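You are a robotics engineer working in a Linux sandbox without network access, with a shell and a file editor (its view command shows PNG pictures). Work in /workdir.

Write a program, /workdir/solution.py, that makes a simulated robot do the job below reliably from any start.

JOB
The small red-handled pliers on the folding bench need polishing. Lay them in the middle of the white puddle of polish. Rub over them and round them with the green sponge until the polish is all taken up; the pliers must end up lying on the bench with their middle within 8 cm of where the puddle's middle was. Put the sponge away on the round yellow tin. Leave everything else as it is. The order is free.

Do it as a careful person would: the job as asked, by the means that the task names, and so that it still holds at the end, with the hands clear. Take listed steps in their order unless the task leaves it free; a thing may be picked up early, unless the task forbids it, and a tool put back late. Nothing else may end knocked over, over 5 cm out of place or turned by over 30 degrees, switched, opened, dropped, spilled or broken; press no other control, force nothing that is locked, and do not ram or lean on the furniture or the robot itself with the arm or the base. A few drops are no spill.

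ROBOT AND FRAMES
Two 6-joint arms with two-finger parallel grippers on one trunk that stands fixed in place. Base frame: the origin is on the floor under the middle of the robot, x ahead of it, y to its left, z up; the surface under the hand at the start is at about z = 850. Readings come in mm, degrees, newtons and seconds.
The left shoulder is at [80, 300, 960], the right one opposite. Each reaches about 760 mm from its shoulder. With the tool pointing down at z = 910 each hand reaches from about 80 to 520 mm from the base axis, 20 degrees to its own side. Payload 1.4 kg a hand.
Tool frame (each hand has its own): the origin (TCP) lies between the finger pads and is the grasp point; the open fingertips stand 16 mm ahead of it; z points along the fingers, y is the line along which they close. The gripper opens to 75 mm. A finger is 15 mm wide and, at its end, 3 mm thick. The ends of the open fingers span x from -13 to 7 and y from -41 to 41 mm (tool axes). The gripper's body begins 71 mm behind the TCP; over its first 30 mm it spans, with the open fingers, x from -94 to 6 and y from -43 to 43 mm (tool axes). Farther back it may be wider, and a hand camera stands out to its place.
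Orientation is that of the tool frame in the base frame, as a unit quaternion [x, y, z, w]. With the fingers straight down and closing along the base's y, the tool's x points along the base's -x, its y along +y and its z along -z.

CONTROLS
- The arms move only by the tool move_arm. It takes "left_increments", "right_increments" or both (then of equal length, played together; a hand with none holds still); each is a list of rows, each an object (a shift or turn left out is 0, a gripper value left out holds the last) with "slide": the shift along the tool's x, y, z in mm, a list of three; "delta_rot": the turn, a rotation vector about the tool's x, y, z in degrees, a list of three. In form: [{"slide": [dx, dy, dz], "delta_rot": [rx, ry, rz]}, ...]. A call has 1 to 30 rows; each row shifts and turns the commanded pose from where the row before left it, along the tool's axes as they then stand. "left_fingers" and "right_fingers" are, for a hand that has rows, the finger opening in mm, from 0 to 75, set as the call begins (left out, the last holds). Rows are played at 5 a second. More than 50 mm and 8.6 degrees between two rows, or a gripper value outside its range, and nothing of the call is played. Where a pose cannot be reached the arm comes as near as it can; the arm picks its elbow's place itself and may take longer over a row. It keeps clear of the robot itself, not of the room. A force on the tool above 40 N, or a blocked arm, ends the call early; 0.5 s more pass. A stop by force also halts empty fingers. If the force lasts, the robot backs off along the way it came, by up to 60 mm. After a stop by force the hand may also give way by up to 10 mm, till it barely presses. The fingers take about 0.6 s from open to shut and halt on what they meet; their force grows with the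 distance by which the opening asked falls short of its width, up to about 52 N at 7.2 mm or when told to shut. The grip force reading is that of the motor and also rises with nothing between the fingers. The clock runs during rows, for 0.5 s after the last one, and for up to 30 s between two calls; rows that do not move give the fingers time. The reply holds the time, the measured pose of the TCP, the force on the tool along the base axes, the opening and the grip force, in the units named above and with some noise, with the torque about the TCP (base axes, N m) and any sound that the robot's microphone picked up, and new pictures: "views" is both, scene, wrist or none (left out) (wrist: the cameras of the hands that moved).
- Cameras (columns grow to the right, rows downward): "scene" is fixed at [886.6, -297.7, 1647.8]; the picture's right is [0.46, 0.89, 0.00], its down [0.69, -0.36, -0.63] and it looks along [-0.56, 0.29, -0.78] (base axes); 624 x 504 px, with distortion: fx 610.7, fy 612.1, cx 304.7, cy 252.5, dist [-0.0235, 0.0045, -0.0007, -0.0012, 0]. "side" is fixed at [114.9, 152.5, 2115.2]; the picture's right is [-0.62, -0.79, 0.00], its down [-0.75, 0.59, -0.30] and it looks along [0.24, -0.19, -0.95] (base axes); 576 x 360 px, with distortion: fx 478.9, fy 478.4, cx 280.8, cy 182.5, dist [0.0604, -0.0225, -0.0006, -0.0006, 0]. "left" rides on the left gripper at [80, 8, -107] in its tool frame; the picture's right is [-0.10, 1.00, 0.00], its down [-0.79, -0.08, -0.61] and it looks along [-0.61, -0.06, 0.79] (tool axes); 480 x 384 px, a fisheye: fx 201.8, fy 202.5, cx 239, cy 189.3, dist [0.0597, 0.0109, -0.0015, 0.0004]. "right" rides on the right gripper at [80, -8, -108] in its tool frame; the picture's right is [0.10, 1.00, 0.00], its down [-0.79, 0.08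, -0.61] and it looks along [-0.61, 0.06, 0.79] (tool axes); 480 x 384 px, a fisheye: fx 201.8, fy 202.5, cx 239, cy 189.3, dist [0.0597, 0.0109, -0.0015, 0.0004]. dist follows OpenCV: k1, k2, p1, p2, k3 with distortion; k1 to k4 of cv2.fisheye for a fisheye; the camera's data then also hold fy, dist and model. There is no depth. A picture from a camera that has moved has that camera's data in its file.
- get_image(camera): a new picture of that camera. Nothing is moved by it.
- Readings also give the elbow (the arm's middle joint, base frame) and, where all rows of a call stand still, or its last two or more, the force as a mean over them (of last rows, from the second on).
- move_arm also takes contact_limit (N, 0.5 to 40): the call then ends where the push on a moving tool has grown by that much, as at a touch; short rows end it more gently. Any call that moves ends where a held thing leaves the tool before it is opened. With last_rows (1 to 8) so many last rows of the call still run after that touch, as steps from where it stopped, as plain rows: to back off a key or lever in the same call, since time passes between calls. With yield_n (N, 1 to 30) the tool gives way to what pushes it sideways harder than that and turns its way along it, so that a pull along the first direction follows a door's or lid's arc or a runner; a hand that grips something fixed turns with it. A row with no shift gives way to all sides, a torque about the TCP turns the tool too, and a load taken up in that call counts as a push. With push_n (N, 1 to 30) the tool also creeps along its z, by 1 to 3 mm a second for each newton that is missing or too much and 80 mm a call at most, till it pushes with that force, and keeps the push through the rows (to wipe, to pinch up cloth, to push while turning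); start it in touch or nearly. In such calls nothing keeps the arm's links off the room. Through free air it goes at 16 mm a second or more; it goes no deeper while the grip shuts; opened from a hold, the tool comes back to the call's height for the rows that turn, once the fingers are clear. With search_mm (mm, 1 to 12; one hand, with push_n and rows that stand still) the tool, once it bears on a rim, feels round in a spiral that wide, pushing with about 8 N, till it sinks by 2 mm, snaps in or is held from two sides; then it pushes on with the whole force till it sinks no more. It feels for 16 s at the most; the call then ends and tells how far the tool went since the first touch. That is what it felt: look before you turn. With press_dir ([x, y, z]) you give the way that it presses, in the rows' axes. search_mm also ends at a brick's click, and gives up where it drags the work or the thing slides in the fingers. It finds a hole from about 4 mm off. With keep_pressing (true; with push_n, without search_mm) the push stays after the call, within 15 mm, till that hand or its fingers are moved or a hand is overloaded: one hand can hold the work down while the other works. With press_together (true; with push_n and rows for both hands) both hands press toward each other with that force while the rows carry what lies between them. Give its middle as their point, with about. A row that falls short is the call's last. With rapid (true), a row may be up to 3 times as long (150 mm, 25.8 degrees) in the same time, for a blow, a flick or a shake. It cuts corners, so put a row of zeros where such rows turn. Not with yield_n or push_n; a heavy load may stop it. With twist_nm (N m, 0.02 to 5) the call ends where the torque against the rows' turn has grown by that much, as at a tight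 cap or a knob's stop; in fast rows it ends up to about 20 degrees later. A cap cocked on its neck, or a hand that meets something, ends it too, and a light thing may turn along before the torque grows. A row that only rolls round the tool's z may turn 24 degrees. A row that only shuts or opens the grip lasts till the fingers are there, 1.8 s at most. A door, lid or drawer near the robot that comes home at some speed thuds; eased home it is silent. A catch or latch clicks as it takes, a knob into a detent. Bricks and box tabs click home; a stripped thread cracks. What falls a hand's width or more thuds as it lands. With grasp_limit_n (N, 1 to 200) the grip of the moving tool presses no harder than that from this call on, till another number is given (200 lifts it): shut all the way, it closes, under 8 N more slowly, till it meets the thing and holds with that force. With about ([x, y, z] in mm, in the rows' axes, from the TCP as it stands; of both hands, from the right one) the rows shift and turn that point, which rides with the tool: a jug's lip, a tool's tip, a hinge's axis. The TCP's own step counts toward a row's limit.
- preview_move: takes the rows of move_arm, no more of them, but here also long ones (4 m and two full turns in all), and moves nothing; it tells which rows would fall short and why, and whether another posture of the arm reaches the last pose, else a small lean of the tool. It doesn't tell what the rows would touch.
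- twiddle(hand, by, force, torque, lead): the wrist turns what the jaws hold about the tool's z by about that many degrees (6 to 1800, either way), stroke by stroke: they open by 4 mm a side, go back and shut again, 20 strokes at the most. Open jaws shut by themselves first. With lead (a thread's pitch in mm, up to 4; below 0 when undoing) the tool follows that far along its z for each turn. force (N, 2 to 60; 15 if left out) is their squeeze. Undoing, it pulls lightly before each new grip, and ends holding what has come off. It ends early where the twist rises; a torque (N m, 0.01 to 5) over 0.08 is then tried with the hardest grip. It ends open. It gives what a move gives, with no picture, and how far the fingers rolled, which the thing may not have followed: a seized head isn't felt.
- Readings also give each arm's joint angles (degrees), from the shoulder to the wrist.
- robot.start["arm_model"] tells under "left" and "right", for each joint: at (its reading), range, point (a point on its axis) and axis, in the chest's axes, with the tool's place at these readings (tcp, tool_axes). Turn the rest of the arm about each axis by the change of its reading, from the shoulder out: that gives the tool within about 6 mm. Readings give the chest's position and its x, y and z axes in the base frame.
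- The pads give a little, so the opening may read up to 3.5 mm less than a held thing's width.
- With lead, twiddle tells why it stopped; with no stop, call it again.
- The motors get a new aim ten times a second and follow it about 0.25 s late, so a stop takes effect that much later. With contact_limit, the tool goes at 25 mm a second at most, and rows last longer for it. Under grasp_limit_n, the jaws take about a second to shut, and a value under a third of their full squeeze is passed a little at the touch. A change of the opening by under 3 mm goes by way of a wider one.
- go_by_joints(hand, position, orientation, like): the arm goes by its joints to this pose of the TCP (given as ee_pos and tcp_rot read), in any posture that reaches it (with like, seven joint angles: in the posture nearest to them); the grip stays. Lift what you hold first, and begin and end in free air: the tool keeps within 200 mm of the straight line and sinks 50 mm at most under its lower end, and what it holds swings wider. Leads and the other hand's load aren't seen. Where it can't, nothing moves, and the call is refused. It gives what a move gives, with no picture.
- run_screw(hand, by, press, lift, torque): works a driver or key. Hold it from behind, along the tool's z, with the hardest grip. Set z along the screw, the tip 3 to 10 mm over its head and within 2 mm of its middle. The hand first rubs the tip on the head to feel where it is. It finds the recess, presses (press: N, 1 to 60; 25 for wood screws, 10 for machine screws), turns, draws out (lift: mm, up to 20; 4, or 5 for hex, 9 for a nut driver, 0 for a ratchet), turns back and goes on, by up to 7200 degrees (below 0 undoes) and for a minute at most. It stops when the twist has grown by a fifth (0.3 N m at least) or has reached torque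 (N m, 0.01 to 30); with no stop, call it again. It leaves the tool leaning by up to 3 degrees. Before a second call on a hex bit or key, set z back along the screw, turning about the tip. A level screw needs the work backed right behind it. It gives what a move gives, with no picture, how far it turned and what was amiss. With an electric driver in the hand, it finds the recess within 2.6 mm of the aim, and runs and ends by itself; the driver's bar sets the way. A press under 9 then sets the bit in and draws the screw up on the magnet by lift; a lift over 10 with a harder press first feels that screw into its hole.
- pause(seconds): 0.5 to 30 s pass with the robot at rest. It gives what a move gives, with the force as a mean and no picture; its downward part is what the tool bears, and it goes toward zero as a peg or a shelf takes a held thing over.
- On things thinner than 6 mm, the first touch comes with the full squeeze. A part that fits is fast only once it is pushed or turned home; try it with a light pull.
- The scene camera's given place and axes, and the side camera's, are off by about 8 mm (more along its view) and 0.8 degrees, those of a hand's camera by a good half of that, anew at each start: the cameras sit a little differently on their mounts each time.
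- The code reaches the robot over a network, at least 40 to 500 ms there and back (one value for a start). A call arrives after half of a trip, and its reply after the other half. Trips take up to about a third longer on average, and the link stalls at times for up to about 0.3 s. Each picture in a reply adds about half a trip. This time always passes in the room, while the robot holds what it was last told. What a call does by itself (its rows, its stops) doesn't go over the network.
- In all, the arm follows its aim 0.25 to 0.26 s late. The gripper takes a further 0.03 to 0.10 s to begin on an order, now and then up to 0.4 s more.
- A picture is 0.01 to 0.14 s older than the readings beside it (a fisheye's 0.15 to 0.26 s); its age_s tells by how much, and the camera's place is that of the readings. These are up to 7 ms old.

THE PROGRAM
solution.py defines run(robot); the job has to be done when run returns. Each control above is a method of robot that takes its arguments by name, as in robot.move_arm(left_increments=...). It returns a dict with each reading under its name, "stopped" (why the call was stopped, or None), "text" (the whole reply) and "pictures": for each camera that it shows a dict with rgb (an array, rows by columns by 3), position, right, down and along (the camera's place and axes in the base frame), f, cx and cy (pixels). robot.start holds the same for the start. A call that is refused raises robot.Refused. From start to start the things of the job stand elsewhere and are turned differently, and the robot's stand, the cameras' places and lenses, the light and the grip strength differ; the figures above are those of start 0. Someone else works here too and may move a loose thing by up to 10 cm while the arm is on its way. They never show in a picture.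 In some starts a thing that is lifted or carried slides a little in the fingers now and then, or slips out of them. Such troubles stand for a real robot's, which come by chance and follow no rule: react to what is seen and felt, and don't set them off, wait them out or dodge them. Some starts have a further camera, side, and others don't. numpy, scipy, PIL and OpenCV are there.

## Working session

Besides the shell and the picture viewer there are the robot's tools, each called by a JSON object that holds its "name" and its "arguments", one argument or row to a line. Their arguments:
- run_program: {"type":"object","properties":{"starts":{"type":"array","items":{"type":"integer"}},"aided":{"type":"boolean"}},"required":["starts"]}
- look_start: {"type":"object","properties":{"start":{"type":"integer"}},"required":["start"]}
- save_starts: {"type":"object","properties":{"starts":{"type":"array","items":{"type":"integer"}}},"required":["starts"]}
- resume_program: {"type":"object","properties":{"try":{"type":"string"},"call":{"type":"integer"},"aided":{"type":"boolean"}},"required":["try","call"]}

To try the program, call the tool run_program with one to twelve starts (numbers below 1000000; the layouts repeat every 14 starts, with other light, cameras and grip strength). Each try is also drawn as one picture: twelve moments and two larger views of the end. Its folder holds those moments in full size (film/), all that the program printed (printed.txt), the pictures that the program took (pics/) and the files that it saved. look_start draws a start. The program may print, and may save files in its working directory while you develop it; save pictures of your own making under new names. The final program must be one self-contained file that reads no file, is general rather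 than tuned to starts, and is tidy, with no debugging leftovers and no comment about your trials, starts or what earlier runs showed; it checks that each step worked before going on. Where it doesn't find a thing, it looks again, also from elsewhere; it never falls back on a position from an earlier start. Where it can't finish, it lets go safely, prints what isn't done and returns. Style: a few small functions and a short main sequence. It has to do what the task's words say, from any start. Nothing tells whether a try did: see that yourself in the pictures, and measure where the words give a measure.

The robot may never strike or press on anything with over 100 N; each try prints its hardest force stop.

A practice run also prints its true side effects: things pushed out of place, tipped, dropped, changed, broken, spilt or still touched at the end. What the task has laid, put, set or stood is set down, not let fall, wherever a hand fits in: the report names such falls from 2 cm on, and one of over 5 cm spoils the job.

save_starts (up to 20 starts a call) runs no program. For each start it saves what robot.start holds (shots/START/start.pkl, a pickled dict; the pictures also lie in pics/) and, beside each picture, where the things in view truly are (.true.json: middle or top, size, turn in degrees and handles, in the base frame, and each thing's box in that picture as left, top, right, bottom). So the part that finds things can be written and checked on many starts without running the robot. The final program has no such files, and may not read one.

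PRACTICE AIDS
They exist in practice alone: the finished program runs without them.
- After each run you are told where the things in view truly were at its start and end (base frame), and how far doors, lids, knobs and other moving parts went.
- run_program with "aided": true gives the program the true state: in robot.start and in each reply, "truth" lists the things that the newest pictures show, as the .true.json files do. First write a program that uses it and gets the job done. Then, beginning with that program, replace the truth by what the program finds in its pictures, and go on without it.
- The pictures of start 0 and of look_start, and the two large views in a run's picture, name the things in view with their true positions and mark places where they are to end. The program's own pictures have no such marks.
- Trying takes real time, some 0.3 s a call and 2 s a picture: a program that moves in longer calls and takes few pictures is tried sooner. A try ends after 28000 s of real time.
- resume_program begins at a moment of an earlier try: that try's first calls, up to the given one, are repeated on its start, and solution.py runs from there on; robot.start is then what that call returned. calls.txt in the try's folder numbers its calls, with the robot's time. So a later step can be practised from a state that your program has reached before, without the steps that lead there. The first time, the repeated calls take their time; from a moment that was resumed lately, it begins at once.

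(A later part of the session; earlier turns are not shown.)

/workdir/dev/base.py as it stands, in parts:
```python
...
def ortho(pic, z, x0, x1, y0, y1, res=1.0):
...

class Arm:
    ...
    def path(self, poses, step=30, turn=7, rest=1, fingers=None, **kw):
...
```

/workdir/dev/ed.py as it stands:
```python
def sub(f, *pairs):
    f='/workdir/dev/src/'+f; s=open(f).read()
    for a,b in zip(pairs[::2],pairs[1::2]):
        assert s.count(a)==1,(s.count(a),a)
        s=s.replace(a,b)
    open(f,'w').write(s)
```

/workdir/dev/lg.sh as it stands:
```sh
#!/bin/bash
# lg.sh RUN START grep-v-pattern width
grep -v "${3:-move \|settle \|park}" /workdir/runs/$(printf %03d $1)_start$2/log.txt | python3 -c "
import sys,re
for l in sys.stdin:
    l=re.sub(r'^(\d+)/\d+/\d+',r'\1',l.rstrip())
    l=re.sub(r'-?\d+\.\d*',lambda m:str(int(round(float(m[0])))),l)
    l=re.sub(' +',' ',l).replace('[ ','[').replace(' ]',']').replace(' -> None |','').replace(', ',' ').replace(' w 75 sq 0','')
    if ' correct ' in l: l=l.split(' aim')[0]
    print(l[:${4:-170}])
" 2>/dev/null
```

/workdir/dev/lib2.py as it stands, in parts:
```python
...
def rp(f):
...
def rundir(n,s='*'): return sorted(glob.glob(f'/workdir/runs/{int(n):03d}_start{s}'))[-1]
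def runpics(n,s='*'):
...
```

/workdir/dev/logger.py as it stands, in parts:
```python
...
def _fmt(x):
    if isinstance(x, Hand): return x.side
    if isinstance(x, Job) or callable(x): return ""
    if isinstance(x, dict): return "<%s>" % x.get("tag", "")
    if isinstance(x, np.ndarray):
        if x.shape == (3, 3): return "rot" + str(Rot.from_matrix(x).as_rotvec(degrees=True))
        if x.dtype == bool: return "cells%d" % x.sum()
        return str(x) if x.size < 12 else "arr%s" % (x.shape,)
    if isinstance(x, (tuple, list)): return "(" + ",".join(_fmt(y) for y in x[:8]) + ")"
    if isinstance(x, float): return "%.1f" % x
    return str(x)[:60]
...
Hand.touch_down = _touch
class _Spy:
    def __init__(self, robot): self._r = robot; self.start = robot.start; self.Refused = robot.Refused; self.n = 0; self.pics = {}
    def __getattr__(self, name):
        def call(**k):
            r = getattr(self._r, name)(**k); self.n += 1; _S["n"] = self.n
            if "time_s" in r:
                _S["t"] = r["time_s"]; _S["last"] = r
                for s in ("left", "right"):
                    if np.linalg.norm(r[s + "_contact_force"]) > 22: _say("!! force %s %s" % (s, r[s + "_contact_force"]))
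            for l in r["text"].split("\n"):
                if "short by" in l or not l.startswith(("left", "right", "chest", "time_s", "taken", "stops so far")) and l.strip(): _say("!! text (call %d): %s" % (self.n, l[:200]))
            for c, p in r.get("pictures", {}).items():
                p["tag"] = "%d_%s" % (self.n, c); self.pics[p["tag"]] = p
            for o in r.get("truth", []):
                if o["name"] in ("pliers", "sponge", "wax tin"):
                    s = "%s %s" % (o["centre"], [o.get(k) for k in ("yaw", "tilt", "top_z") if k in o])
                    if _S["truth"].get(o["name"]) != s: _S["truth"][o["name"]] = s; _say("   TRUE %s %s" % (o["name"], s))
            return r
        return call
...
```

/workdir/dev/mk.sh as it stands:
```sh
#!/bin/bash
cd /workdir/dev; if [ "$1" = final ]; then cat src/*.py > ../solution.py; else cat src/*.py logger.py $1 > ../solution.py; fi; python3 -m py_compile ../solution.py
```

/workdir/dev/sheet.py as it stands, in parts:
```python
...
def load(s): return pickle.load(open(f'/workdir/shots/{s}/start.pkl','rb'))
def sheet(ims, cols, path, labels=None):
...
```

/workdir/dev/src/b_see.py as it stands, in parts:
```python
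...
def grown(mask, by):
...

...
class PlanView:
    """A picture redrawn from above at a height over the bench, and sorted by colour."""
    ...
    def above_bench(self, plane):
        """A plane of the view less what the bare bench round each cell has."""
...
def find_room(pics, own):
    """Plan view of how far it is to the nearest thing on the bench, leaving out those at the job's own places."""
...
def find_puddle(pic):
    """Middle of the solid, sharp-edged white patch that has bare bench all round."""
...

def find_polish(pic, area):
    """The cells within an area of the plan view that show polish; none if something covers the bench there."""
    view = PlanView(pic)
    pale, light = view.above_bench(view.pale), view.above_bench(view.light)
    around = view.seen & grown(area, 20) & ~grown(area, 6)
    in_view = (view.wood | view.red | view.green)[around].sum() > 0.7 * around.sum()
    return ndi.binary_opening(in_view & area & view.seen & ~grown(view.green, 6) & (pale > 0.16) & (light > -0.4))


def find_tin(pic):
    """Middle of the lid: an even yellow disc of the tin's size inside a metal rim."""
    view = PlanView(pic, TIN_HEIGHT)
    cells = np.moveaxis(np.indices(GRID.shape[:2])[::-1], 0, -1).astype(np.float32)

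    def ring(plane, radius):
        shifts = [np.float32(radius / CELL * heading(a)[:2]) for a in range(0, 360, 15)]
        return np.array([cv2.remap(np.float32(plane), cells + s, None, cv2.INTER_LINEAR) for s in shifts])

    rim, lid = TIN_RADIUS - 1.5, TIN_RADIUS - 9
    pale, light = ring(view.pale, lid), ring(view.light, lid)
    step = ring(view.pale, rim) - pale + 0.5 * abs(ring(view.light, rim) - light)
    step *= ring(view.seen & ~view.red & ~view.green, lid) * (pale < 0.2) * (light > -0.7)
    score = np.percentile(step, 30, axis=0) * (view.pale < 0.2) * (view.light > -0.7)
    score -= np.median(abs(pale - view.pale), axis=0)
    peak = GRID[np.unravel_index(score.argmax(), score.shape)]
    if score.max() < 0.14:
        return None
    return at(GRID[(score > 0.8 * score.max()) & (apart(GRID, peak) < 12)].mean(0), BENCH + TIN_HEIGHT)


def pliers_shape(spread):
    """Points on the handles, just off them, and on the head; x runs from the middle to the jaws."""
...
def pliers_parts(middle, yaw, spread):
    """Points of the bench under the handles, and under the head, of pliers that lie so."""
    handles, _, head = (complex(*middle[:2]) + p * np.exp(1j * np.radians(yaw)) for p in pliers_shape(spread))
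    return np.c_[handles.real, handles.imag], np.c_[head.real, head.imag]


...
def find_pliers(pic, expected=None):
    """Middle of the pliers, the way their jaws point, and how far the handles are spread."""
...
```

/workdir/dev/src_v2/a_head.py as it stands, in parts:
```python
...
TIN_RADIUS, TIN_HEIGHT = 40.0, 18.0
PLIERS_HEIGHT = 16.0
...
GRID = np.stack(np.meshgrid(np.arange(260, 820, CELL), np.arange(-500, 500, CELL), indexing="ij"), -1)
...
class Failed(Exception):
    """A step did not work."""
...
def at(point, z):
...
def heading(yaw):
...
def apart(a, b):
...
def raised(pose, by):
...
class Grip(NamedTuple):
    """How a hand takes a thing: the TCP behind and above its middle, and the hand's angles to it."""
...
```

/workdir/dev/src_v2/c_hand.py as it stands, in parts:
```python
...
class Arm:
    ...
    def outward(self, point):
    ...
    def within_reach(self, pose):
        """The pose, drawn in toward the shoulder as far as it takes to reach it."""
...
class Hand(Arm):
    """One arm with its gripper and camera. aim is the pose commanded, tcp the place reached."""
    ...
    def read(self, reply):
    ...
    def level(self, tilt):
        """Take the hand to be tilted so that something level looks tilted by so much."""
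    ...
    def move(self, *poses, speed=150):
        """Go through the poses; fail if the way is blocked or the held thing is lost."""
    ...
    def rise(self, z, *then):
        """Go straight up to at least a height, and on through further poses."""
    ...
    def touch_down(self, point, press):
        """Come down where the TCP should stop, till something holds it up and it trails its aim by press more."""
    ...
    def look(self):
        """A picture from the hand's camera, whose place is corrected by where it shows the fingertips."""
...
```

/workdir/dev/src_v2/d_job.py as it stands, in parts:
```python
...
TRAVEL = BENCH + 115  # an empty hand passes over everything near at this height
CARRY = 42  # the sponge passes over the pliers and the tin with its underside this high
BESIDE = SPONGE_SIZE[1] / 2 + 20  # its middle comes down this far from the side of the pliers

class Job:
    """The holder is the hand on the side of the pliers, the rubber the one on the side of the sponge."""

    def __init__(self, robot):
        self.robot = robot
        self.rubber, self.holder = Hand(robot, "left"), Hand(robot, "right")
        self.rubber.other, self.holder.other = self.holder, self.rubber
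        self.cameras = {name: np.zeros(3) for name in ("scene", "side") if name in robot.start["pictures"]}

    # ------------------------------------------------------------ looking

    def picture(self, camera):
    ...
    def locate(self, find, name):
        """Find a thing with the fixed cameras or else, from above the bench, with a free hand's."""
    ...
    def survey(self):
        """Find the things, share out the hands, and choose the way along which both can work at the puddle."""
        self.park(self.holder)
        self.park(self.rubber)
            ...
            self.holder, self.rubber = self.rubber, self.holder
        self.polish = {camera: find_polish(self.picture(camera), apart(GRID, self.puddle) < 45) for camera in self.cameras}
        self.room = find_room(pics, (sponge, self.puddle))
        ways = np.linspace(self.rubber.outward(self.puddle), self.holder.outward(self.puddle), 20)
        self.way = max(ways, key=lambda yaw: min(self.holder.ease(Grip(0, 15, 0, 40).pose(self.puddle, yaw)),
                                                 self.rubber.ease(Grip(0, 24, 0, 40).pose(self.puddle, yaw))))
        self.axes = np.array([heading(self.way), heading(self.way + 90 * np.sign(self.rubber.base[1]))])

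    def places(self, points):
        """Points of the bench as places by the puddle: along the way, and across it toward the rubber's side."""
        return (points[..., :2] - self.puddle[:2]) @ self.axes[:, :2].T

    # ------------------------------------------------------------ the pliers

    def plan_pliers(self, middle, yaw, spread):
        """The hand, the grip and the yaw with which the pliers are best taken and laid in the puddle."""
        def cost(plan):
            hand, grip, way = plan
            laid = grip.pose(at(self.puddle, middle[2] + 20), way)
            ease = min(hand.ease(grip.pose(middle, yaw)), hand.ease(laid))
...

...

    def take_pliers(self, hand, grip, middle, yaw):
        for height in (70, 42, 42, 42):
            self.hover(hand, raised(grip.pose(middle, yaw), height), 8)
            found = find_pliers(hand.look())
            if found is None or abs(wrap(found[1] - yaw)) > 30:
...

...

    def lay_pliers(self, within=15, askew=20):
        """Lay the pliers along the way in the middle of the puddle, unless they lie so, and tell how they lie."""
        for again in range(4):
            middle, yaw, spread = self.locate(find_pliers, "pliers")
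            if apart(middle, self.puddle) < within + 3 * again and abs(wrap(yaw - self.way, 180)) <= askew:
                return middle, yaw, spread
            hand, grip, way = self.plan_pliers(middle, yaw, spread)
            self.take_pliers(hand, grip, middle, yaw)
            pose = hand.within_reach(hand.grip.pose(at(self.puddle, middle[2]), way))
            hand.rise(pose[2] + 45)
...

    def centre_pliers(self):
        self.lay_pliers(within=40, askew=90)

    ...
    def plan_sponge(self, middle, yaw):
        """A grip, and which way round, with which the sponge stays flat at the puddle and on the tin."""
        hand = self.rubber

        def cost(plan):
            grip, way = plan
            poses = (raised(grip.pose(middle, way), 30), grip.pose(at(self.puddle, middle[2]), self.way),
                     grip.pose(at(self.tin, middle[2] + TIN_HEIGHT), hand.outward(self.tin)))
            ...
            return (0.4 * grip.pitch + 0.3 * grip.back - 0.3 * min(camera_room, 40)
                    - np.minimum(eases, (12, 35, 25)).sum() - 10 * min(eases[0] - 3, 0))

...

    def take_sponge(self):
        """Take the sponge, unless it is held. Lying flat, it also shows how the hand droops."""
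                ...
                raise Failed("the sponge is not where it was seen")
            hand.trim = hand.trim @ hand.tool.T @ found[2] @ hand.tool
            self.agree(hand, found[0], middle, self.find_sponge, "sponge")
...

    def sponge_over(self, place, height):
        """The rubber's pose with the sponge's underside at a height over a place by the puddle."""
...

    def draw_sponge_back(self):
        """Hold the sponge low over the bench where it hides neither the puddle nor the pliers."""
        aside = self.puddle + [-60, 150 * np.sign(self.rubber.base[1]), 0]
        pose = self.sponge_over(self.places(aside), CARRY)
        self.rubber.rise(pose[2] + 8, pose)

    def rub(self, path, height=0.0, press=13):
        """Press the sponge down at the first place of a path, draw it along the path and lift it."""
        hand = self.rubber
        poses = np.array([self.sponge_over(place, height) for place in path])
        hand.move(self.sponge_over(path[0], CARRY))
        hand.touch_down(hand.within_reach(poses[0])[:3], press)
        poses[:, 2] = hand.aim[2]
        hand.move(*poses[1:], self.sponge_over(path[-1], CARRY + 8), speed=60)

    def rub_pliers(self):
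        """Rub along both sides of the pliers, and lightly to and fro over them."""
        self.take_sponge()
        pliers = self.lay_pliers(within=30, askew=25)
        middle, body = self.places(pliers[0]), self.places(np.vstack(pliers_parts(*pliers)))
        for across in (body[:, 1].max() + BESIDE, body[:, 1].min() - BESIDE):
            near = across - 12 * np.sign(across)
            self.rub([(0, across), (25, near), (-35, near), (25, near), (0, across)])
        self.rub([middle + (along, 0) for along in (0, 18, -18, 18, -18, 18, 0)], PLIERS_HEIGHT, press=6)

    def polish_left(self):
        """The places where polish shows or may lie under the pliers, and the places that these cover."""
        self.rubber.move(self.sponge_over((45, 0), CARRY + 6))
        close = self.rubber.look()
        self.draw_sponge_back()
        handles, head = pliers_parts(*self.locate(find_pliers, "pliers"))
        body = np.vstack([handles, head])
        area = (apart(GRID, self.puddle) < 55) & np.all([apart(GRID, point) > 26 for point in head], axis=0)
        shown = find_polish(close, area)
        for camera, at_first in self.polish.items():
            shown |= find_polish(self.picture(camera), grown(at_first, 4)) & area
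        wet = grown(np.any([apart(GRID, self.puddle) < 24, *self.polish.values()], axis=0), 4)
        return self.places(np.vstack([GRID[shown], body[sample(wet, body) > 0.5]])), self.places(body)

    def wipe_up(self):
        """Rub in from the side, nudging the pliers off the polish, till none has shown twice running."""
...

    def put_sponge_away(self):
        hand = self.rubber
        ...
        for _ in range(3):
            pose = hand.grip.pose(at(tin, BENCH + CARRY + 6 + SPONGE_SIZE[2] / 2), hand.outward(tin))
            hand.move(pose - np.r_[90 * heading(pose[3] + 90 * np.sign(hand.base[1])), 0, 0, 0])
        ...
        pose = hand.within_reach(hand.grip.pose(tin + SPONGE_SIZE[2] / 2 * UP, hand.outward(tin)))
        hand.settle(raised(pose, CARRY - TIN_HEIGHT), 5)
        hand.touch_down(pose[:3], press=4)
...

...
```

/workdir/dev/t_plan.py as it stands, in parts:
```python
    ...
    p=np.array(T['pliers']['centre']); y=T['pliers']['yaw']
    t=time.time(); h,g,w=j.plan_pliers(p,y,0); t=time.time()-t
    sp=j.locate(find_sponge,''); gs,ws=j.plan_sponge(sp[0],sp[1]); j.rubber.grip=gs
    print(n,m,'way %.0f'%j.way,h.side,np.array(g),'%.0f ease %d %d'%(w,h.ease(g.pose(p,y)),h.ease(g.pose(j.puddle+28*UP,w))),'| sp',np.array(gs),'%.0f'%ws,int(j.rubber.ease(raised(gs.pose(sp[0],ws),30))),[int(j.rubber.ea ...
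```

```bash
cd /workdir/dev; cat > /tmp/e.py <<'EOF'
from ed import sub
s=open('/workdir/dev/src/b_see.py').read()
old=s[s.index('def find_polish'):s.index('def find_tin(')]
sub('b_see.py',old,'''def find_polish(pic, area):
    """Points of the bench that show polish: pale patches that lie wholly within an area of the plan view."""
    view = PlanView(pic)
    pale, light = view.above_bench(view.pale), view.above_bench(view.light)
    covered = grown(view.green, 6) | ndi.binary_closing(view.red, iterations=2)
    white = ndi.binary_opening(view.seen & ~covered & (pale > 0.16) & (light > -0.4))
    return GRID[white & ~ndi.binary_propagation(white & ~area, mask=white)]


''',
'''    """Points of the bench under the handles, and under the head, of pliers that lie so."""
    handles, _, head = (complex(*middle[:2]) + p * np.exp(1j * np.radians(yaw)) for p in pliers_shape(spread))
    return np.c_[handles.real, handles.imag], np.c_[head.real, head.imag]
''','''    """Points of the bench under the handles, and under the bare metal, of pliers that lie so."""
    parts = pliers_shape(spread)[0], np.arange(20, 85, 8)
    return [middle[:2] + np.c_[p.real, p.imag] @ [heading(yaw)[:2], heading(yaw + 90)[:2]] for p in parts]
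''')
s=open('/workdir/dev/src/d_job.py').read()
old=s[s.index('    def draw_sponge_back'):s.index('    def put_sponge_away')]
sub('d_job.py',old,'''    def draw_sponge_back(self):
        """Hold the sponge low over the bench, out of the way of the cameras and of the other hand."""
        aside = self.puddle + [-60, 200 * np.sign(self.rubber.base[1]), 0]
        pose = self.sponge_over(self.places(aside), CARRY)
        self.rubber.rise(pose[2], pose)

    def rub(self, path, height=0.0, press=13):
        """Press the sponge down at the first place of a path, draw it along the path and lift it."""
        hand = self.rubber
        poses = np.array([self.sponge_over(place, height) for place in path])
        hand.move(self.sponge_over(path[0], CARRY))
        hand.touch_down(hand.within_reach(poses[0])[:3], press)
        poses[:, 2] = hand.aim[2]
        hand.move(*poses[1:], self.sponge_over(path[-1], CARRY), speed=60)

    def rub_pliers(self):
        """Rub along the far side of the pliers, to and fro over them, and close along their near side."""
        self.take_sponge()
        middle, far, _ = self.flanks(self.lay_pliers(within=30, askew=25))
        self.rub([(0, far), *strokes(-5, [far + 12] * 2), (0, far)])
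        self.rub([middle + (along, 0) for along in (0, *(18, -18) * 3, 18, 0)], PLIERS_HEIGHT, press=6)
        self.draw_sponge_back()
        middle, _, near = self.flanks(self.locate(find_pliers, "pliers"))
        abreast = np.clip(middle[0], -30, 30)
        self.rub([(abreast, max(near, 45)), (abreast, -15), *strokes(-5, (-7, 3, 15, 3))])

    def polish_left(self, spot):
        """Look closely at a spot and from afar at all round it: the places where polish shows, and the pliers."""
        self.rubber.move(self.sponge_over(spot + (45, 0), CARRY))
        close = self.rubber.look()
        self.draw_sponge_back()
        pliers = self.locate(find_pliers, "pliers")
        area = (abs(self.places(GRID) - (0, -20)) < (100, 90)).all(-1)
        area &= np.all([apart(GRID, point) > 24 for point in pliers_parts(*pliers)[1]], axis=0)
        pics = (close, *map(self.picture, self.cameras))
        return self.places(np.vstack([find_polish(pic, area) for pic in pics])), pliers

    def wipe_up(self):
        """Rub beside the pliers till no polish has shown twice running. They are lifted off what they cover."""
        self.take_sponge()
        spot, clean = np.array([0, -20]), 0
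        for _ in range(10):
            left, pliers = self.polish_left(spot)
            middle, far, near = self.flanks(pliers)
            clean = 0 if len(left) or self.polish_covered else clean + 1
            if clean == 2:
                return
            if len(left):
                spot = left[apart(left, left[abs(left[:, 1] - middle[1]).argmax()]) < 50].mean(0)
            elif self.polish_covered:
                spot = middle + (0, 12)
            if far + 25 < spot[1] < near - 25:
                middle, far, near = self.flanks(self.lay_pliers(spot[1] - np.copysign(88, spot[1])))
                self.polish_covered = False
            lanes = spot[1] + np.array([0, 12, -12, 0])
            lanes = np.maximum(lanes, near - 10) if spot[1] > middle[1] else np.minimum(lanes, far + 10)
            self.rub([(spot[0], lanes[0]), *strokes(spot[0], lanes)])
        raise Failed("polish is left")

''',
'''CARRY = 42 ''','''CARRY = 50 ''',
'''

class Job:''','''

def strokes(along, lanes):
    """A path that goes once to and fro about a place along the way, in each lane across it."""
    return [(along + end, lane) for lane in lanes for end in (30, -30)]


class Job:''',
'''robot.start["pictures"]}
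''','''robot.start["pictures"]}
        self.polish_covered = True
''',
'''        self.polish = {camera: find_polish(self.picture(camera), apart(GRID, self.puddle) < 45) for camera in self.cameras}
        self.room = find_room(pics, (sponge, self.puddle))
        ways = np.linspace(self.rubber.outward(self.puddle), self.holder.outward(self.puddle), 20)
        self.way = max(ways, key=lambda yaw: min(self.holder.ease(Grip(0, 15, 0, 40).pose(self.puddle, yaw)),
                                                 self.rubber.ease(Grip(0, 24, 0, 40).pose(self.puddle, yaw))))
        self.axes = np.array([heading(self.way), heading(self.way + 90 * np.sign(self.rubber.base[1]))])
''','''        self.room = find_room(pics, (sponge, self.puddle))
        self.choose_way()

    def choose_way(self):
        """The way for the pliers to lie and the sponge to go, so that each hand reaches well past the puddle."""
        def axes(way):
            return np.array([heading(way), heading(way + 90 * np.sign(self.rubber.base[1]))])

        def ease(way):
            return min(self.holder.ease(Grip(25, 15, 0, 40).pose(self.puddle + 40 * axes(way)[1], way)),
                       self.rubber.ease(Grip(6, 24, 0, 45).pose(self.puddle - 55 * axes(way)[1], way)))

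        self.way = max(np.linspace(self.rubber.outward(self.puddle), self.holder.outward(self.puddle), 20), key=ease)
        self.axes = axes(self.way)
''',
'''Find the things, share out the hands, and choose the way along which both can work at the puddle.''','Find the things and share out the hands.',
'''@ self.axes[:, :2].T
''','''@ self.axes[:, :2].T

    def flanks(self, pliers):
        """The place of the pliers' middle, and the lanes for the sponge on their far and near sides."""
        across = self.places(np.vstack(pliers_parts(*pliers)))[:, 1]
        return self.places(pliers[0]), across.min() - BESIDE, across.max() + BESIDE
''',
'''    def plan_pliers(self, middle, yaw, spread):
        """The hand, the grip and the yaw with which the pliers are best taken and laid in the puddle."""
''','''    def plan_pliers(self, middle, yaw, spread, goal):
        """The hand, the grip and the yaw with which the pliers are best taken and laid at a goal."""
''',
'laid = grip.pose(at(self.puddle, middle[2] + 20), way)','laid = grip.pose(at(goal, middle[2] + 20), way)',
'def take_pliers(self, hand, grip, middle, yaw):','def take_pliers(self, hand, grip, middle, yaw, spread):',
'found = find_pliers(hand.look())','found = find_pliers(hand.look(), (middle, yaw, spread))',
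'''    def lay_pliers(self, within=15, askew=20):
        """Lay the pliers along the way in the middle of the puddle, unless they lie so, and tell how they lie."""
''','''    def lay_pliers(self, across=0, within=15, askew=20):
        """Lay the pliers along the way, so far across from the puddle's middle, unless they lie so; tell how they lie."""
        goal = self.puddle + across * self.axes[1]
''',
'if apart(middle, self.puddle) < within','if apart(middle, goal) < within',
'''self.plan_pliers(middle, yaw, spread)
            self.take_pliers(hand, grip, middle, yaw)
            pose = hand.within_reach(hand.grip.pose(at(self.puddle, middle[2]), way))''',
'''self.plan_pliers(middle, yaw, spread, goal)
            self.take_pliers(hand, grip, middle, yaw, spread)
            pose = hand.within_reach(hand.grip.pose(at(goal, middle[2]), way))''',
'self.lay_pliers(within=40, askew=90)','self.lay_pliers(within=52, askew=90)',
'hand.trim = hand.trim @ hand.tool.T @ found[2] @ hand.tool','hand.level(found[2])',
'''grip.pose(at(self.puddle, middle[2]), self.way),''','''grip.pose(at(beyond, middle[2]), self.way),''',
'''        hand = self.rubber

        def cost(plan):''','''        hand, beyond = self.rubber, self.puddle - 55 * self.axes[1]

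        def cost(plan):''',
'(12, 35, 25)','(12, 28, 25)',
'BENCH + CARRY + 6 + SPONGE','BENCH + CARRY + SPONGE',
'raised(pose, CARRY - TIN_HEIGHT)','raised(pose, 24)')
EOF
PYTHONPATH=. python3 /tmp/e.py
python3 - <<'EOF'
s=open('/workdir/dev/logger.py').read()
s=s.replace('''class _Spy:''','''_lk = Hand.look
def _look(self):
    p = _lk(self); self.robot.pics[p["tag"]] = p; return p
Hand.look = _look
class _Spy:''').replace('''return str(x) if x.size < 12 else "arr%s" % (x.shape,)''','''return str(x) if x.size < 9 else "n%d at %s" % (len(x), x.mean(0))''')
open('/workdir/dev/logger.py','w').write(s)
EOF
sed -i 's/j.plan_pliers(p,y,0)/j.plan_pliers(p,y,0,j.puddle)/; s/((0,80),(0,0),(35,0),(0,-80))/((0,80),(0,0),(25,0),(0,-55),(30,-55),(0,-80))/' t_plan.py; python3 t_plan.py
cat > t_fp.py <<'EOF'
from lib2 import *
ims=[];lab=[]
for s in range(60):
    P=load(s)['pictures']
    for c in ('scene','side'):
        pu=find_puddle(P[c])
        if pu is None: continue
        pl=find_pliers(P[c]); area=(apart(GRID,pu)<120)&(apart(GRID,pu)>10)
        if pl: area&=np.all([apart(GRID,q)>24 for q in pliers_parts(*pl)[1]],axis=0)
        g=find_polish(P[c],area)
        if len(g):
            print(s,c,len(g),g.mean(0)-pu[:2],pl is not None)
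            im=ortho(P[c],850,pu[0]-130,pu[0]+130,pu[1]-130,pu[1]+130,1.2).copy()
            for q in g: im[int((q[0]-pu[0]+130)/1.2),int((q[1]-pu[1]+130)/1.2)]=(0,0,255)
            ims.append(im); lab.append(f'{s} {c}')
if ims: sheet(ims[:18],6,'/workdir/my/a.png',lab[:18])
EOF
python3 t_fp.py
```

```text
0 14 way -41 right [25  7  0 40  0] -41 ease 41 27 | sp [20.  8.  0. 49.  0.] 333 52 [-3, 4, -26, 1, -30, -3] t0.1
1 1 way -6 right [ 25   7 180  40   0] 174 ease 45 24 | sp [ 6.  8.  0. 45.  0.] 260 13 [59, 44, 35, 28, 14, 19] t0.1
2 2 way -6 right [25  7  0 40  0] -6 ease 66 34 | sp [ 6.  8.  0. 49.  0.] -30 44 [60, 45, 36, 30, 16, 21] t0.1
3 3 way -21 right [25  7  0 30  0] -21 ease 57 33 | sp [ 6.  8.  0. 45.  0.] 291 49 [48, 39, 27, 28, 10, 21] t0.1
4 4 way -20 right [25  7  0 30  0] -20 ease 56 32 | sp [ 6.  8.  0. 45.  0.] 56 22 [52, 42, 32, 32, 16, 25] t0.1
5 5 way -21 right [ 25   7 180  30   0] 159 ease 51 24 | sp [ 6.  8.  0. 45.  0.] 270 46 [54, 45, 34, 34, 19, 28] t0.1
6 6 way -2 right [ 25   7 180  40   0] 178 ease 51 34 | sp [ 6.  8.  0. 40.  0.] -1 60 [64, 48, 40, 31, 19, 21] t0.1
7 7 way -6 right [25  7  0 30  0] -6 ease 63 35 | sp [ 6.  8.  0. 49.  0.] 10 58 [68, 60, 53, 47, 38, 40] t0.1
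8 8 way -6 right [25  7  0 40  0] -6 ease 26 30 | sp [14.  8.  0. 49.  0.] 320 42 [57, 42, 32, 26, 9, 16] t0.1
9 9 way 4 right [ 25   7 180  45   0] 184 ease 50 32 | sp [ 6.  8.  0. 40.  0.] 264 11 [63, 45, 37, 26, 13, 14] t0.1
10 10 way -17 right [ 25   7 180  30   0] 163 ease 53 25 | sp [ 6.  8.  0. 49.  0.] 255 24 [66, 55, 47, 44, 33, 38] t0.1
11 11 way -1 right [25  7  0 30 -8] -1 ease 15 20 | sp [ 6.  8.  0. 40.  0.] 62 39 [64, 47, 39, 31, 18, 21] t0.1
12 12 way -2 right [ 25   7 180  40   0] 178 ease 44 36 | sp [ 6.  8.  0. 40.  0.] 331 39 [63, 47, 38, 30, 17, 19] t0.1
13 13 way -20 right [25  7  0 30  0] -20 ease 59 32 | sp [20.  8.  0. 49.  0.] 20 48 [63, 55, 46, 46, 34, 40] t0.1
0 side 145 [-45.8 -92.8] False
25 scene 5 [-92.  -57.4] True
39 scene 457 [-71. -27.] True
42 side 92 [-43.7 -89.8] False
```

View /workdir/my/a.png

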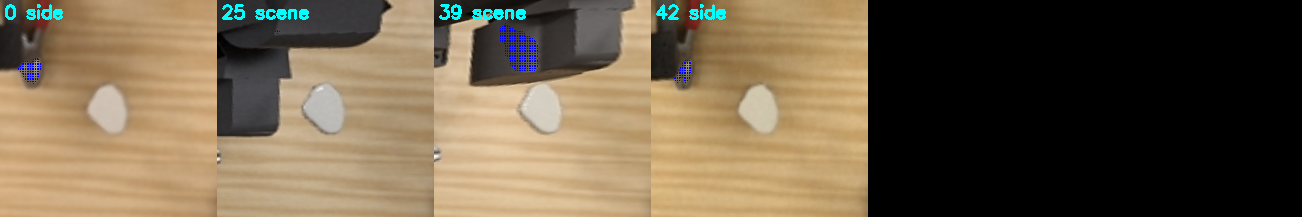

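```bash
cd /workdir/dev; cat > /tmp/e.py <<'EOF'
from ed import sub
sub('b_see.py','''    white = ndi.binary_opening(view.seen & ~covered & (pale > 0.16) & (light > -0.4))
    return GRID[white & ~ndi.binary_propagation(white & ~area, mask=white)]
''','''    grey = ndi.binary_opening(view.seen & ~covered & (pale > 0.16))
    grey &= ~ndi.binary_propagation(grey & ~area, mask=grey)
    return GRID[ndi.binary_opening(grey & (light > -0.4))]
''')
EOF
PYTHONPATH=. python3 /tmp/e.py; python3 t_fp.py; ./mk.sh
```

```text
39 scene 457 [-71. -27.] True
```

{"name": "run_program", "arguments": {
  "starts": [0,3,4,5,9,12,13],
  "aided": true
}}

```text
start 0: the program ran to its end; ended at 409 s after 177 calls; force stops 0; side effects: none; picture: runs/017_start0/film.png
truly, at the start (base frame, mm): pliers middle [454.0, -261.0, 858.0], turned 3.0 degrees; folding bench top [738.0, -400.0, 850.0], turned -90.0 degrees; sponge middle [462.0, 93.0, 866.0]; wax tin middle [687.0, 18.0, 859.0], turned 64.0 degrees; shoe middle [558.0, 281.0, 887.0], turned -90.0 degrees; shoe middle [558.0, 399.0, 887.0], turned -90.0 degrees; shoe dryer dial middle [788.0, 155.0, 914.0], turned to 0.0 degrees (shut 0.0, open 90.0)
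truly, at the end (base frame, mm): pliers middle [568.0, -161.0, 858.0], turned -42.0 degrees; folding bench top [738.0, -400.0, 850.0], turned -90.0 degrees; sponge middle [680.0, 25.0, 884.0]; wax tin middle [687.0, 18.0, 859.0], turned 64.0 degrees; shoe middle [558.0, 281.0, 887.0], turned -90.0 degrees; shoe middle [558.0, 399.0, 887.0], turned -90.0 degrees
truly, parts that move: shoe dryer dial turns from 0 (shut) to 90 (open) degrees: 0 at the start, 0 to 0 on the way, 0 at the end; shoe dryer lid turns from 0 (shut) to 100 (open) degrees: -0 at the start, -0 to -0 on the way, -0 at the end

start 3: the program ran to its end; ended at 291 s after 145 calls; force stops 0; side effects: none; picture: runs/017_start3/film.png
truly, at the start (base frame, mm): pliers middle [428.0, -176.0, 858.0], turned -18.0 degrees; folding bench top [688.0, -300.0, 850.0], turned -90.0 degrees; sponge middle [433.0, 175.0, 866.0]; wax tin middle [613.0, 130.0, 859.0], turned 59.0 degrees; shoe middle [508.0, 381.0, 887.0], turned -90.0 degrees; shoe middle [508.0, 499.0, 887.0], turned -90.0 degrees; shoe dryer dial middle [738.0, 255.0, 914.0], turned to 0.0 degrees (shut 0.0, open 90.0); ironing pad middle [578.0, -700.0, 854.0], turned -90.0 degrees; tea towel middle [578.0, -703.0, 859.0], its own corners [[429.0, -506.0, 859.0], [429.0, -868.0, 862.0], [709.0, -887.0, 860.0], [708.0, -526.0, 865.0]], 100% lying open
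truly, at the end (base frame, mm): pliers middle [528.0, -33.0, 858.0], turned -17.0 degrees; folding bench top [688.0, -300.0, 850.0], turned -90.0 degrees; sponge middle [609.0, 127.0, 884.0]; wax tin middle [613.0, 130.0, 859.0], turned 59.0 degrees; shoe middle [508.0, 381.0, 887.0], turned -90.0 degrees; shoe middle [508.0, 499.0, 887.0], turned -90.0 degrees
truly, parts that move: shoe dryer dial turns from 0 (shut) to 90 (open) degrees: 0 at the start, 0 to 0 on the way, 0 at the end; shoe dryer lid turns from 0 (shut) to 100 (open) degrees: -0 at the start, -0 to -0 on the way, -0 at the end

start 4: the program ran to its end; ended at 367 s after 189 calls; force stops 0; side effects: none; picture: runs/017_start4/film.png
truly, at the start (base frame, mm): pliers middle [504.0, -169.0, 858.0], turned -20.0 degrees; folding bench top [688.0, -300.0, 850.0], turned -90.0 degrees; sponge middle [389.0, 161.0, 866.0]; wax tin middle [569.0, 119.0, 859.0], turned 100.0 degrees; shoe middle [508.0, 381.0, 887.0], turned -90.0 degrees; shoe middle [508.0, 499.0, 887.0], turned -90.0 degrees; shoe dryer dial middle [738.0, 255.0, 914.0], turned to 0.0 degrees (shut 0.0, open 90.0); ironing pad middle [578.0, -700.0, 854.0], turned -90.0 degrees; tea towel middle [578.0, -703.0, 859.0], its own corners [[429.0, -506.0, 859.0], [429.0, -868.0, 862.0], [709.0, -887.0, 860.0], [708.0, -526.0, 865.0]], 100% lying open
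truly, at the end (base frame, mm): pliers middle [515.0, -67.0, 858.0], turned -16.0 degrees; folding bench top [688.0, -300.0, 850.0], turned -90.0 degrees; sponge middle [575.0, 135.0, 884.0]; wax tin middle [569.0, 119.0, 859.0], turned 100.0 degrees; shoe middle [508.0, 381.0, 887.0], turned -90.0 degrees; shoe middle [508.0, 499.0, 887.0], turned -90.0 degrees
truly, parts that move: shoe dryer dial turns from 0 (shut) to 90 (open) degrees: 0 at the start, 0 to 0 on the way, 0 at the end; shoe dryer lid turns from 0 (shut) to 100 (open) degrees: -0 at the start, -0 to -0 on the way, -0 at the end
Trouble: the pliers are not where they were seen.
Trouble: the pliers slipped out of the right hand.

start 5: the program ran to its end; ended at 393 s after 174 calls; force stops 0; side effects: none; picture: runs/017_start5/film.png
truly, at the start (base frame, mm): pliers middle [425.0, -103.0, 858.0], turned -100.0 degrees; folding bench top [688.0, -300.0, 850.0], turned -90.0 degrees; sponge middle [431.0, 83.0, 866.0]; wax tin middle [515.0, 200.0, 859.0], turned 6.0 degrees; shoe middle [508.0, 381.0, 887.0], turned -90.0 degrees; shoe middle [508.0, 499.0, 887.0], turned -90.0 degrees; shoe dryer dial middle [738.0, 255.0, 914.0], turned to 0.0 degrees (shut 0.0, open 90.0); ironing pad middle [578.0, -700.0, 854.0], turned -90.0 degrees; tea towel middle [578.0, -703.0, 859.0], its own corners [[429.0, -506.0, 859.0], [429.0, -868.0, 862.0], [709.0, -887.0, 860.0], [708.0, -526.0, 865.0]], 100% lying open
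truly, at the end (base frame, mm): pliers middle [521.0, -51.0, 858.0], turned 156.0 degrees; folding bench top [688.0, -300.0, 850.0], turned -90.0 degrees; sponge middle [526.0, 195.0, 884.0]; wax tin middle [515.0, 200.0, 859.0], turned 6.0 degrees; shoe middle [508.0, 381.0, 887.0], turned -90.0 degrees; shoe middle [508.0, 499.0, 887.0], turned -90.0 degrees
truly, parts that move: shoe dryer dial turns from 0 (shut) to 90 (open) degrees: 0 at the start, 0 to 0 on the way, 0 at the end; shoe dryer lid turns from 0 (shut) to 100 (open) degrees: -0 at the start, -0 to -0 on the way, -0 at the end
Trouble: the pliers are not where they were seen.

start 9: the program ran to its end; ended at 405 s after 218 calls; force stops 0; side effects: none; picture: runs/017_start9/film.png
truly, at the start (base frame, mm): pliers middle [548.0, -188.0, 858.0], turned -116.0 degrees; folding bench top [688.0, -200.0, 850.0], turned -90.0 degrees; sponge middle [507.0, 209.0, 866.0]; wax tin middle [561.0, 339.0, 859.0], turned 59.0 degrees; shoe middle [508.0, 481.0, 887.0], turned -90.0 degrees; shoe middle [508.0, 599.0, 887.0], turned -90.0 degrees; shoe dryer dial middle [738.0, 355.0, 914.0], turned to 0.0 degrees (shut 0.0, open 90.0); ironing pad middle [578.0, -600.0, 854.0], turned -90.0 degrees; tea towel middle [578.0, -603.0, 859.0], its own corners [[429.0, -406.0, 859.0], [429.0, -768.0, 862.0], [709.0, -787.0, 860.0], [708.0, -426.0, 865.0]], 100% lying open
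truly, at the end (base frame, mm): pliers middle [521.0, 44.0, 858.0], turned -175.0 degrees; folding bench top [688.0, -200.0, 850.0], turned -90.0 degrees; sponge middle [566.0, 351.0, 884.0]; wax tin middle [561.0, 339.0, 859.0], turned 58.0 degrees; shoe middle [508.0, 481.0, 887.0], turned -90.0 degrees; shoe middle [508.0, 599.0, 887.0], turned -90.0 degrees; ironing pad middle [578.0, -600.0, 854.0], turned -90.0 degrees; tea towel middle [578.0, -603.0, 859.0], its own corners [[429.0, -406.0, 859.0], [429.0, -768.0, 862.0], [709.0, -787.0, 860.0], [708.0, -426.0, 865.0]], 100% lying open
truly, parts that move: shoe dryer dial turns from 0 (shut) to 90 (open) degrees: 0 at the start, 0 to 0 on the way, 0 at the end; shoe dryer lid turns from 0 (shut) to 100 (open) degrees: -0 at the start, -0 to -0 on the way, -0 at the end
Trouble: the pliers are not where they were seen.
Trouble: the pliers slipped out of the right hand.
Trouble: the pliers slipped out of the right hand.
Trouble: the pliers slipped out of the right hand.

start 12: the program ran to its end; ended at 350 s after 171 calls; force stops 0; side effects: none; picture: runs/017_start12/film.png
truly, at the start (base frame, mm): pliers middle [409.0, -93.0, 858.0], turned -79.0 degrees; folding bench top [688.0, -250.0, 850.0], turned -90.0 degrees; sponge middle [396.0, 189.0, 866.0]; wax tin middle [638.0, 195.0, 859.0], turned -8.0 degrees; shoe middle [508.0, 431.0, 887.0], turned -90.0 degrees; shoe middle [508.0, 549.0, 887.0], turned -90.0 degrees; shoe dryer dial middle [738.0, 305.0, 914.0], turned to 0.0 degrees (shut 0.0, open 90.0); ironing pad middle [578.0, -650.0, 854.0], turned -90.0 degrees; tea towel middle [578.0, -653.0, 859.0], its own corners [[429.0, -456.0, 859.0], [429.0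, -818.0, 862.0], [709.0, -837.0, 860.0], [708.0, -476.0, 865.0]], 100% lying open
truly, at the end (base frame, mm): pliers middle [518.0, 3.0, 858.0], turned 176.0 degrees; folding bench top [688.0, -250.0, 850.0], turned -90.0 degrees; sponge middle [644.0, 188.0, 884.0]; wax tin middle [638.0, 195.0, 859.0], turned -8.0 degrees; shoe middle [508.0, 431.0, 887.0], turned -90.0 degrees; shoe middle [508.0, 549.0, 887.0], turned -90.0 degrees
truly, parts that move: shoe dryer dial turns from 0 (shut) to 90 (open) degrees: 0 at the start, 0 to 0 on the way, 0 at the end; shoe dryer lid turns from 0 (shut) to 100 (open) degrees: -0 at the start, -0 to -0 on the way, -0 at the end

start 13: the program ran to its end; ended at 303 s after 161 calls; force stops 0; side effects: none; picture: runs/017_start13/film.png
truly, at the start (base frame, mm): pliers middle [532.0, -227.0, 858.0], turned 36.0 degrees; folding bench top [688.0, -300.0, 850.0], turned -90.0 degrees; sponge middle [424.0, 138.0, 866.0]; wax tin middle [688.0, 138.0, 859.0], turned -31.0 degrees; shoe middle [508.0, 381.0, 887.0], turned -90.0 degrees; shoe middle [508.0, 499.0, 887.0], turned -90.0 degrees; shoe dryer dial middle [738.0, 255.0, 914.0], turned to 0.0 degrees (shut 0.0, open 90.0); ironing pad middle [578.0, -700.0, 854.0], turned -90.0 degrees; tea towel middle [578.0, -703.0, 859.0], its own corners [[429.0, -506.0, 859.0], [429.0, -868.0, 862.0], [709.0, -887.0, 860.0], [708.0, -526.0, 865.0]], 100% lying open
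truly, at the end (base frame, mm): pliers middle [525.0, -62.0, 858.0], turned -18.0 degrees; folding bench top [688.0, -300.0, 850.0], turned -90.0 degrees; sponge middle [693.0, 136.0, 884.0]; wax tin middle [688.0, 138.0, 859.0], turned -31.0 degrees; shoe middle [508.0, 381.0, 887.0], turned -90.0 degrees; shoe middle [508.0, 499.0, 887.0], turned -90.0 degrees
truly, parts that move: shoe dryer dial turns from 0 (shut) to 90 (open) degrees: 0 at the start, 0 to 0 on the way, 0 at the end; shoe dryer lid turns from 0 (shut) to 100 (open) degrees: -0 at the start, -0 to -0 on the way, -0 at the end
```

```bash
cd /workdir/dev; cat > rounds.py <<'EOF'
from lib2 import *
import re
ims=[];lab=[]; n=int(sys.argv[1]); N=int(sys.argv[2])
for s in map(int,sys.argv[3:]):
    P=runpics(n,s); L=open(rundir(n,s)+'/log.txt').read()
    x,y={0:(570,-160),8:(570,-10),9:(520,40)}.get(s%14,(520,-60) if s%14 in (3,4,5,10,13) else (520,-10))
    ks=list(dict.fromkeys(re.findall(r'find_polish <(\d+_scene)>',L)))[:N-1]+[[k for k in P if k.endswith('scene')][-1]]
    for i in range(N):
        im=ortho(P[ks[min(i,len(ks)-1)]],850,x-105,x+105,y-145,y+115,1.2)
        ims.append(im if i<len(ks) else im*0); lab.append(f'{s} {ks[i]}' if i<len(ks) else '')
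sheet(ims,N,'/workdir/my/a.png',lab)
EOF
python3 rounds.py 17 6 0 3 4 5 9 12 13; for s in 0 3 4 5 9 12 13; do echo == $s; ./lg.sh 17 $s "zzz" 110 | grep "find_polish\|lay_pliers [^-]\|lay_pliers -[0-9]\|!! [^t]" | grep -v '\-> \[\]'; done
```

```text
== 0
76 find_polish <75_scene> cells7982 -> n337 at [527 -187]
76 find_polish <76_side> cells7982 -> n319 at [526 -188]
76 lay_pliers 60
111 find_polish <107_left> cells8466 -> n98 at [514 -213]
111 find_polish <110_scene> cells8466 -> n62 at [510 -198]
111 find_polish <111_side> cells8466 -> n55 at [510 -199]
== 3
71 find_polish <67_left> cells7847 -> n28 at [497 -111]
71 find_polish <70_scene> cells7847 -> n61 at [496 -109]
71 find_polish <71_side> cells7847 -> n46 at [496 -110]
71 lay_pliers 34
105 find_polish <101_left> cells7814 -> n33 at [536 -95]
105 find_polish <104_scene> cells7814 -> n31 at [538 -98]
105 find_polish <105_side> cells7814 -> n26 at [538 -98]
== 4
28 !! move: the pliers slipped out of the right hand
73 find_polish <73_side> cells7782 -> n19 at [472 -76]
73 lay_pliers 51
105 find_polish <101_left> cells7998 -> n13 at [574 -68]
105 lay_pliers -81
== 5
71 find_polish <67_left> cells7779 -> n138 at [539 -110]
71 find_polish <70_scene> cells7779 -> n5 at [524 -94]
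71 find_polish <71_side> cells7779 -> n32 at [523 -96]
71 lay_pliers 56
107 find_polish <103_left> cells8129 -> n32 at [513 -157]
107 find_polish <106_scene> cells8129 -> n14 at [492 -133]
107 find_polish <107_side> cells8129 -> n8 at [491 -132]
== 9
29 !! move: the pliers slipped out of the right hand
47 !! move: the pliers slipped out of the right hand
114 find_polish <110_left> cells7841 -> n81 at [538 1]
114 find_polish <114_side> cells7841 -> n71 at [546 -11]
114 lay_pliers 60
128 !! move: the pliers slipped out of the right hand
138 find_polish <137_scene> cells7833 -> n38 at [552 -9]
138 lay_pliers 55
== 12
76 find_polish <75_scene> cells7782 -> n13 at [526 -27]
76 find_polish <76_side> cells7782 -> n22 at [527 -26]
76 lay_pliers 69
111 find_polish <107_left> cells8331 -> n18 at [509 -86]
111 find_polish <111_side> cells8331 -> n8 at [509 -64]
== 13
68 find_polish <64_left> cells7790 -> n5 at [476 -66]
68 find_polish <67_scene> cells7790 -> n14 at [475 -64]
68 find_polish <68_side> cells7790 -> n5 at [474 -64]
68 lay_pliers 60
102 find_polish <98_left> cells8282 -> n69 at [507 -131]
102 find_polish <101_scene> cells8282 -> n55 at [499 -124]
102 find_polish <102_side> cells8282 -> n53 at [500 -124]
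```

View /workdir/my/a.png

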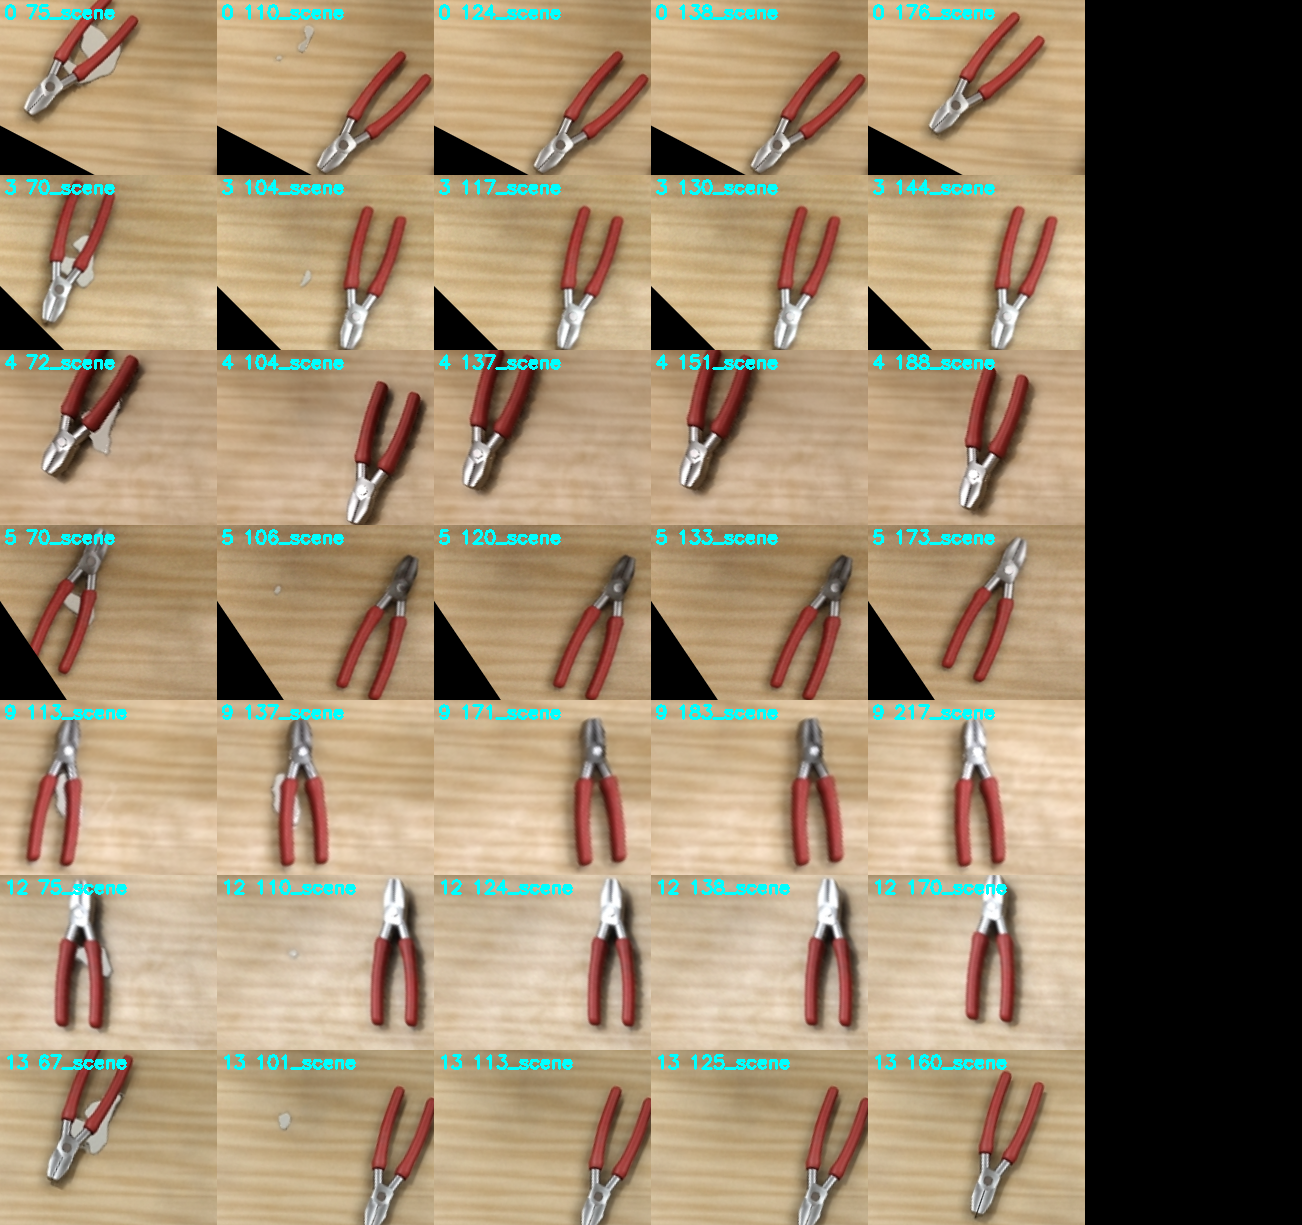

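```bash
cd /workdir/dev; for s in 4 5 9; do echo == $s; ./lg.sh 17 $s "move \|settle \|park\|correct" 150 | grep -B7 -A1 "not where" | grep -v "sponge\|tin"; done; python3 t_wr.py 17 | cut -c1-200
```

```text
== 4
9 plan_pliers [516 -159 858] -21 1 [527 -58 850] -> (right,(25,7,0,30,0),-20)
9 take_pliers right (25,7,0,30,0) [516 -159 858] -21 1
12 look right -> <12_right> | aim [493 -150 935 -21 30 0] lag [0 0 7] F [0 -1 2] cam [-4 3 1]
12 find_pliers <12_right> ([516 -159 858],-21,1) -> ([505 -163 858],-22,0)
13 TRUE pliers [543 -131 858] [3 1]
14 look right -> <14_right> | aim [493 -149 907 -22 30 0] lag [-1 0 -4] F [5 2 0] cam [-4 3 1]
14 find_pliers <14_right> ([516 -159 858],-22,1) -> None
14 !! take_pliers: the pliers are not where they were seen
14 stand_back
== 5
146 find_pliers <146_scene> -> ([538 -11 858],158,0)
146 plan_pliers [538 -11 858] 158 0 [514 -64 850] -> (right,(25,7,180,45,0),159)
146 take_pliers right (25,7,180,45,0) [538 -11 858] 158 0
148 TRUE pliers [512 -7 858] [173 1]
149 TRUE pliers [473 -17 858] [-168 1]
149 look right -> <149_right> | aim [559 -21 935 -22 45 0] lag [-4 0 4] w 74 sq 0 F [-4 -2 0] cam [0 3 1]
149 find_pliers <149_right> ([538 -11 858],158,0) -> None
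149 !! take_pliers: the pliers are not where they were seen
149 stand_back
== 9
9 plan_pliers [561 -206 858] -118 0 [527 23 850] -> (right,(25,7,180,45,0),184)
9 take_pliers right (25,7,180,45,0) [561 -206 858] -118 0
12 look right -> <12_right> | aim [572 -184 935 62 45 0] lag [0 0 5] F [2 0 2] cam [12 1 -11]
12 find_pliers <12_right> ([561 -206 858],-118,0) -> ([556 -189 865],-117,0)
13 TRUE pliers [619 -173 858] [-161 1]
14 look right -> <14_right> | aim [572 -184 907 63 45 0] lag [0 -2 0] F [4 -1 2] cam [12 1 -11]
14 find_pliers <14_right> ([561 -206 858],-117,0) -> None
14 !! take_pliers: the pliers are not where they were seen
14 stand_back
017 4 14_right 0.55 False [ 468.7 -121.8    0.6    5.     6.5   -5.9] (array([ 516.1, -158.6,  858. ]), np.float64(-20.7), np.float64(0.6)) []
017 5 149_right 0.82 False [466.5 -31.4 195.1  -0.    2.3   1.3] (array([537.7, -10.6, 858. ]), np.float64(157.8), np.float64(0.3)) []
017 9 14_right 0.44 False [ 612.  -165.4 -130.    18.    -1.1   -3.1] (array([ 560.8, -206.1,  858. ]), np.float64(-117.6), np.float64(0.2)) []
43 [0.44, 0.83, 0.9, 0.94, 1.07] [0.1 0.2 0.3 1.1] 21.951099157333374
```

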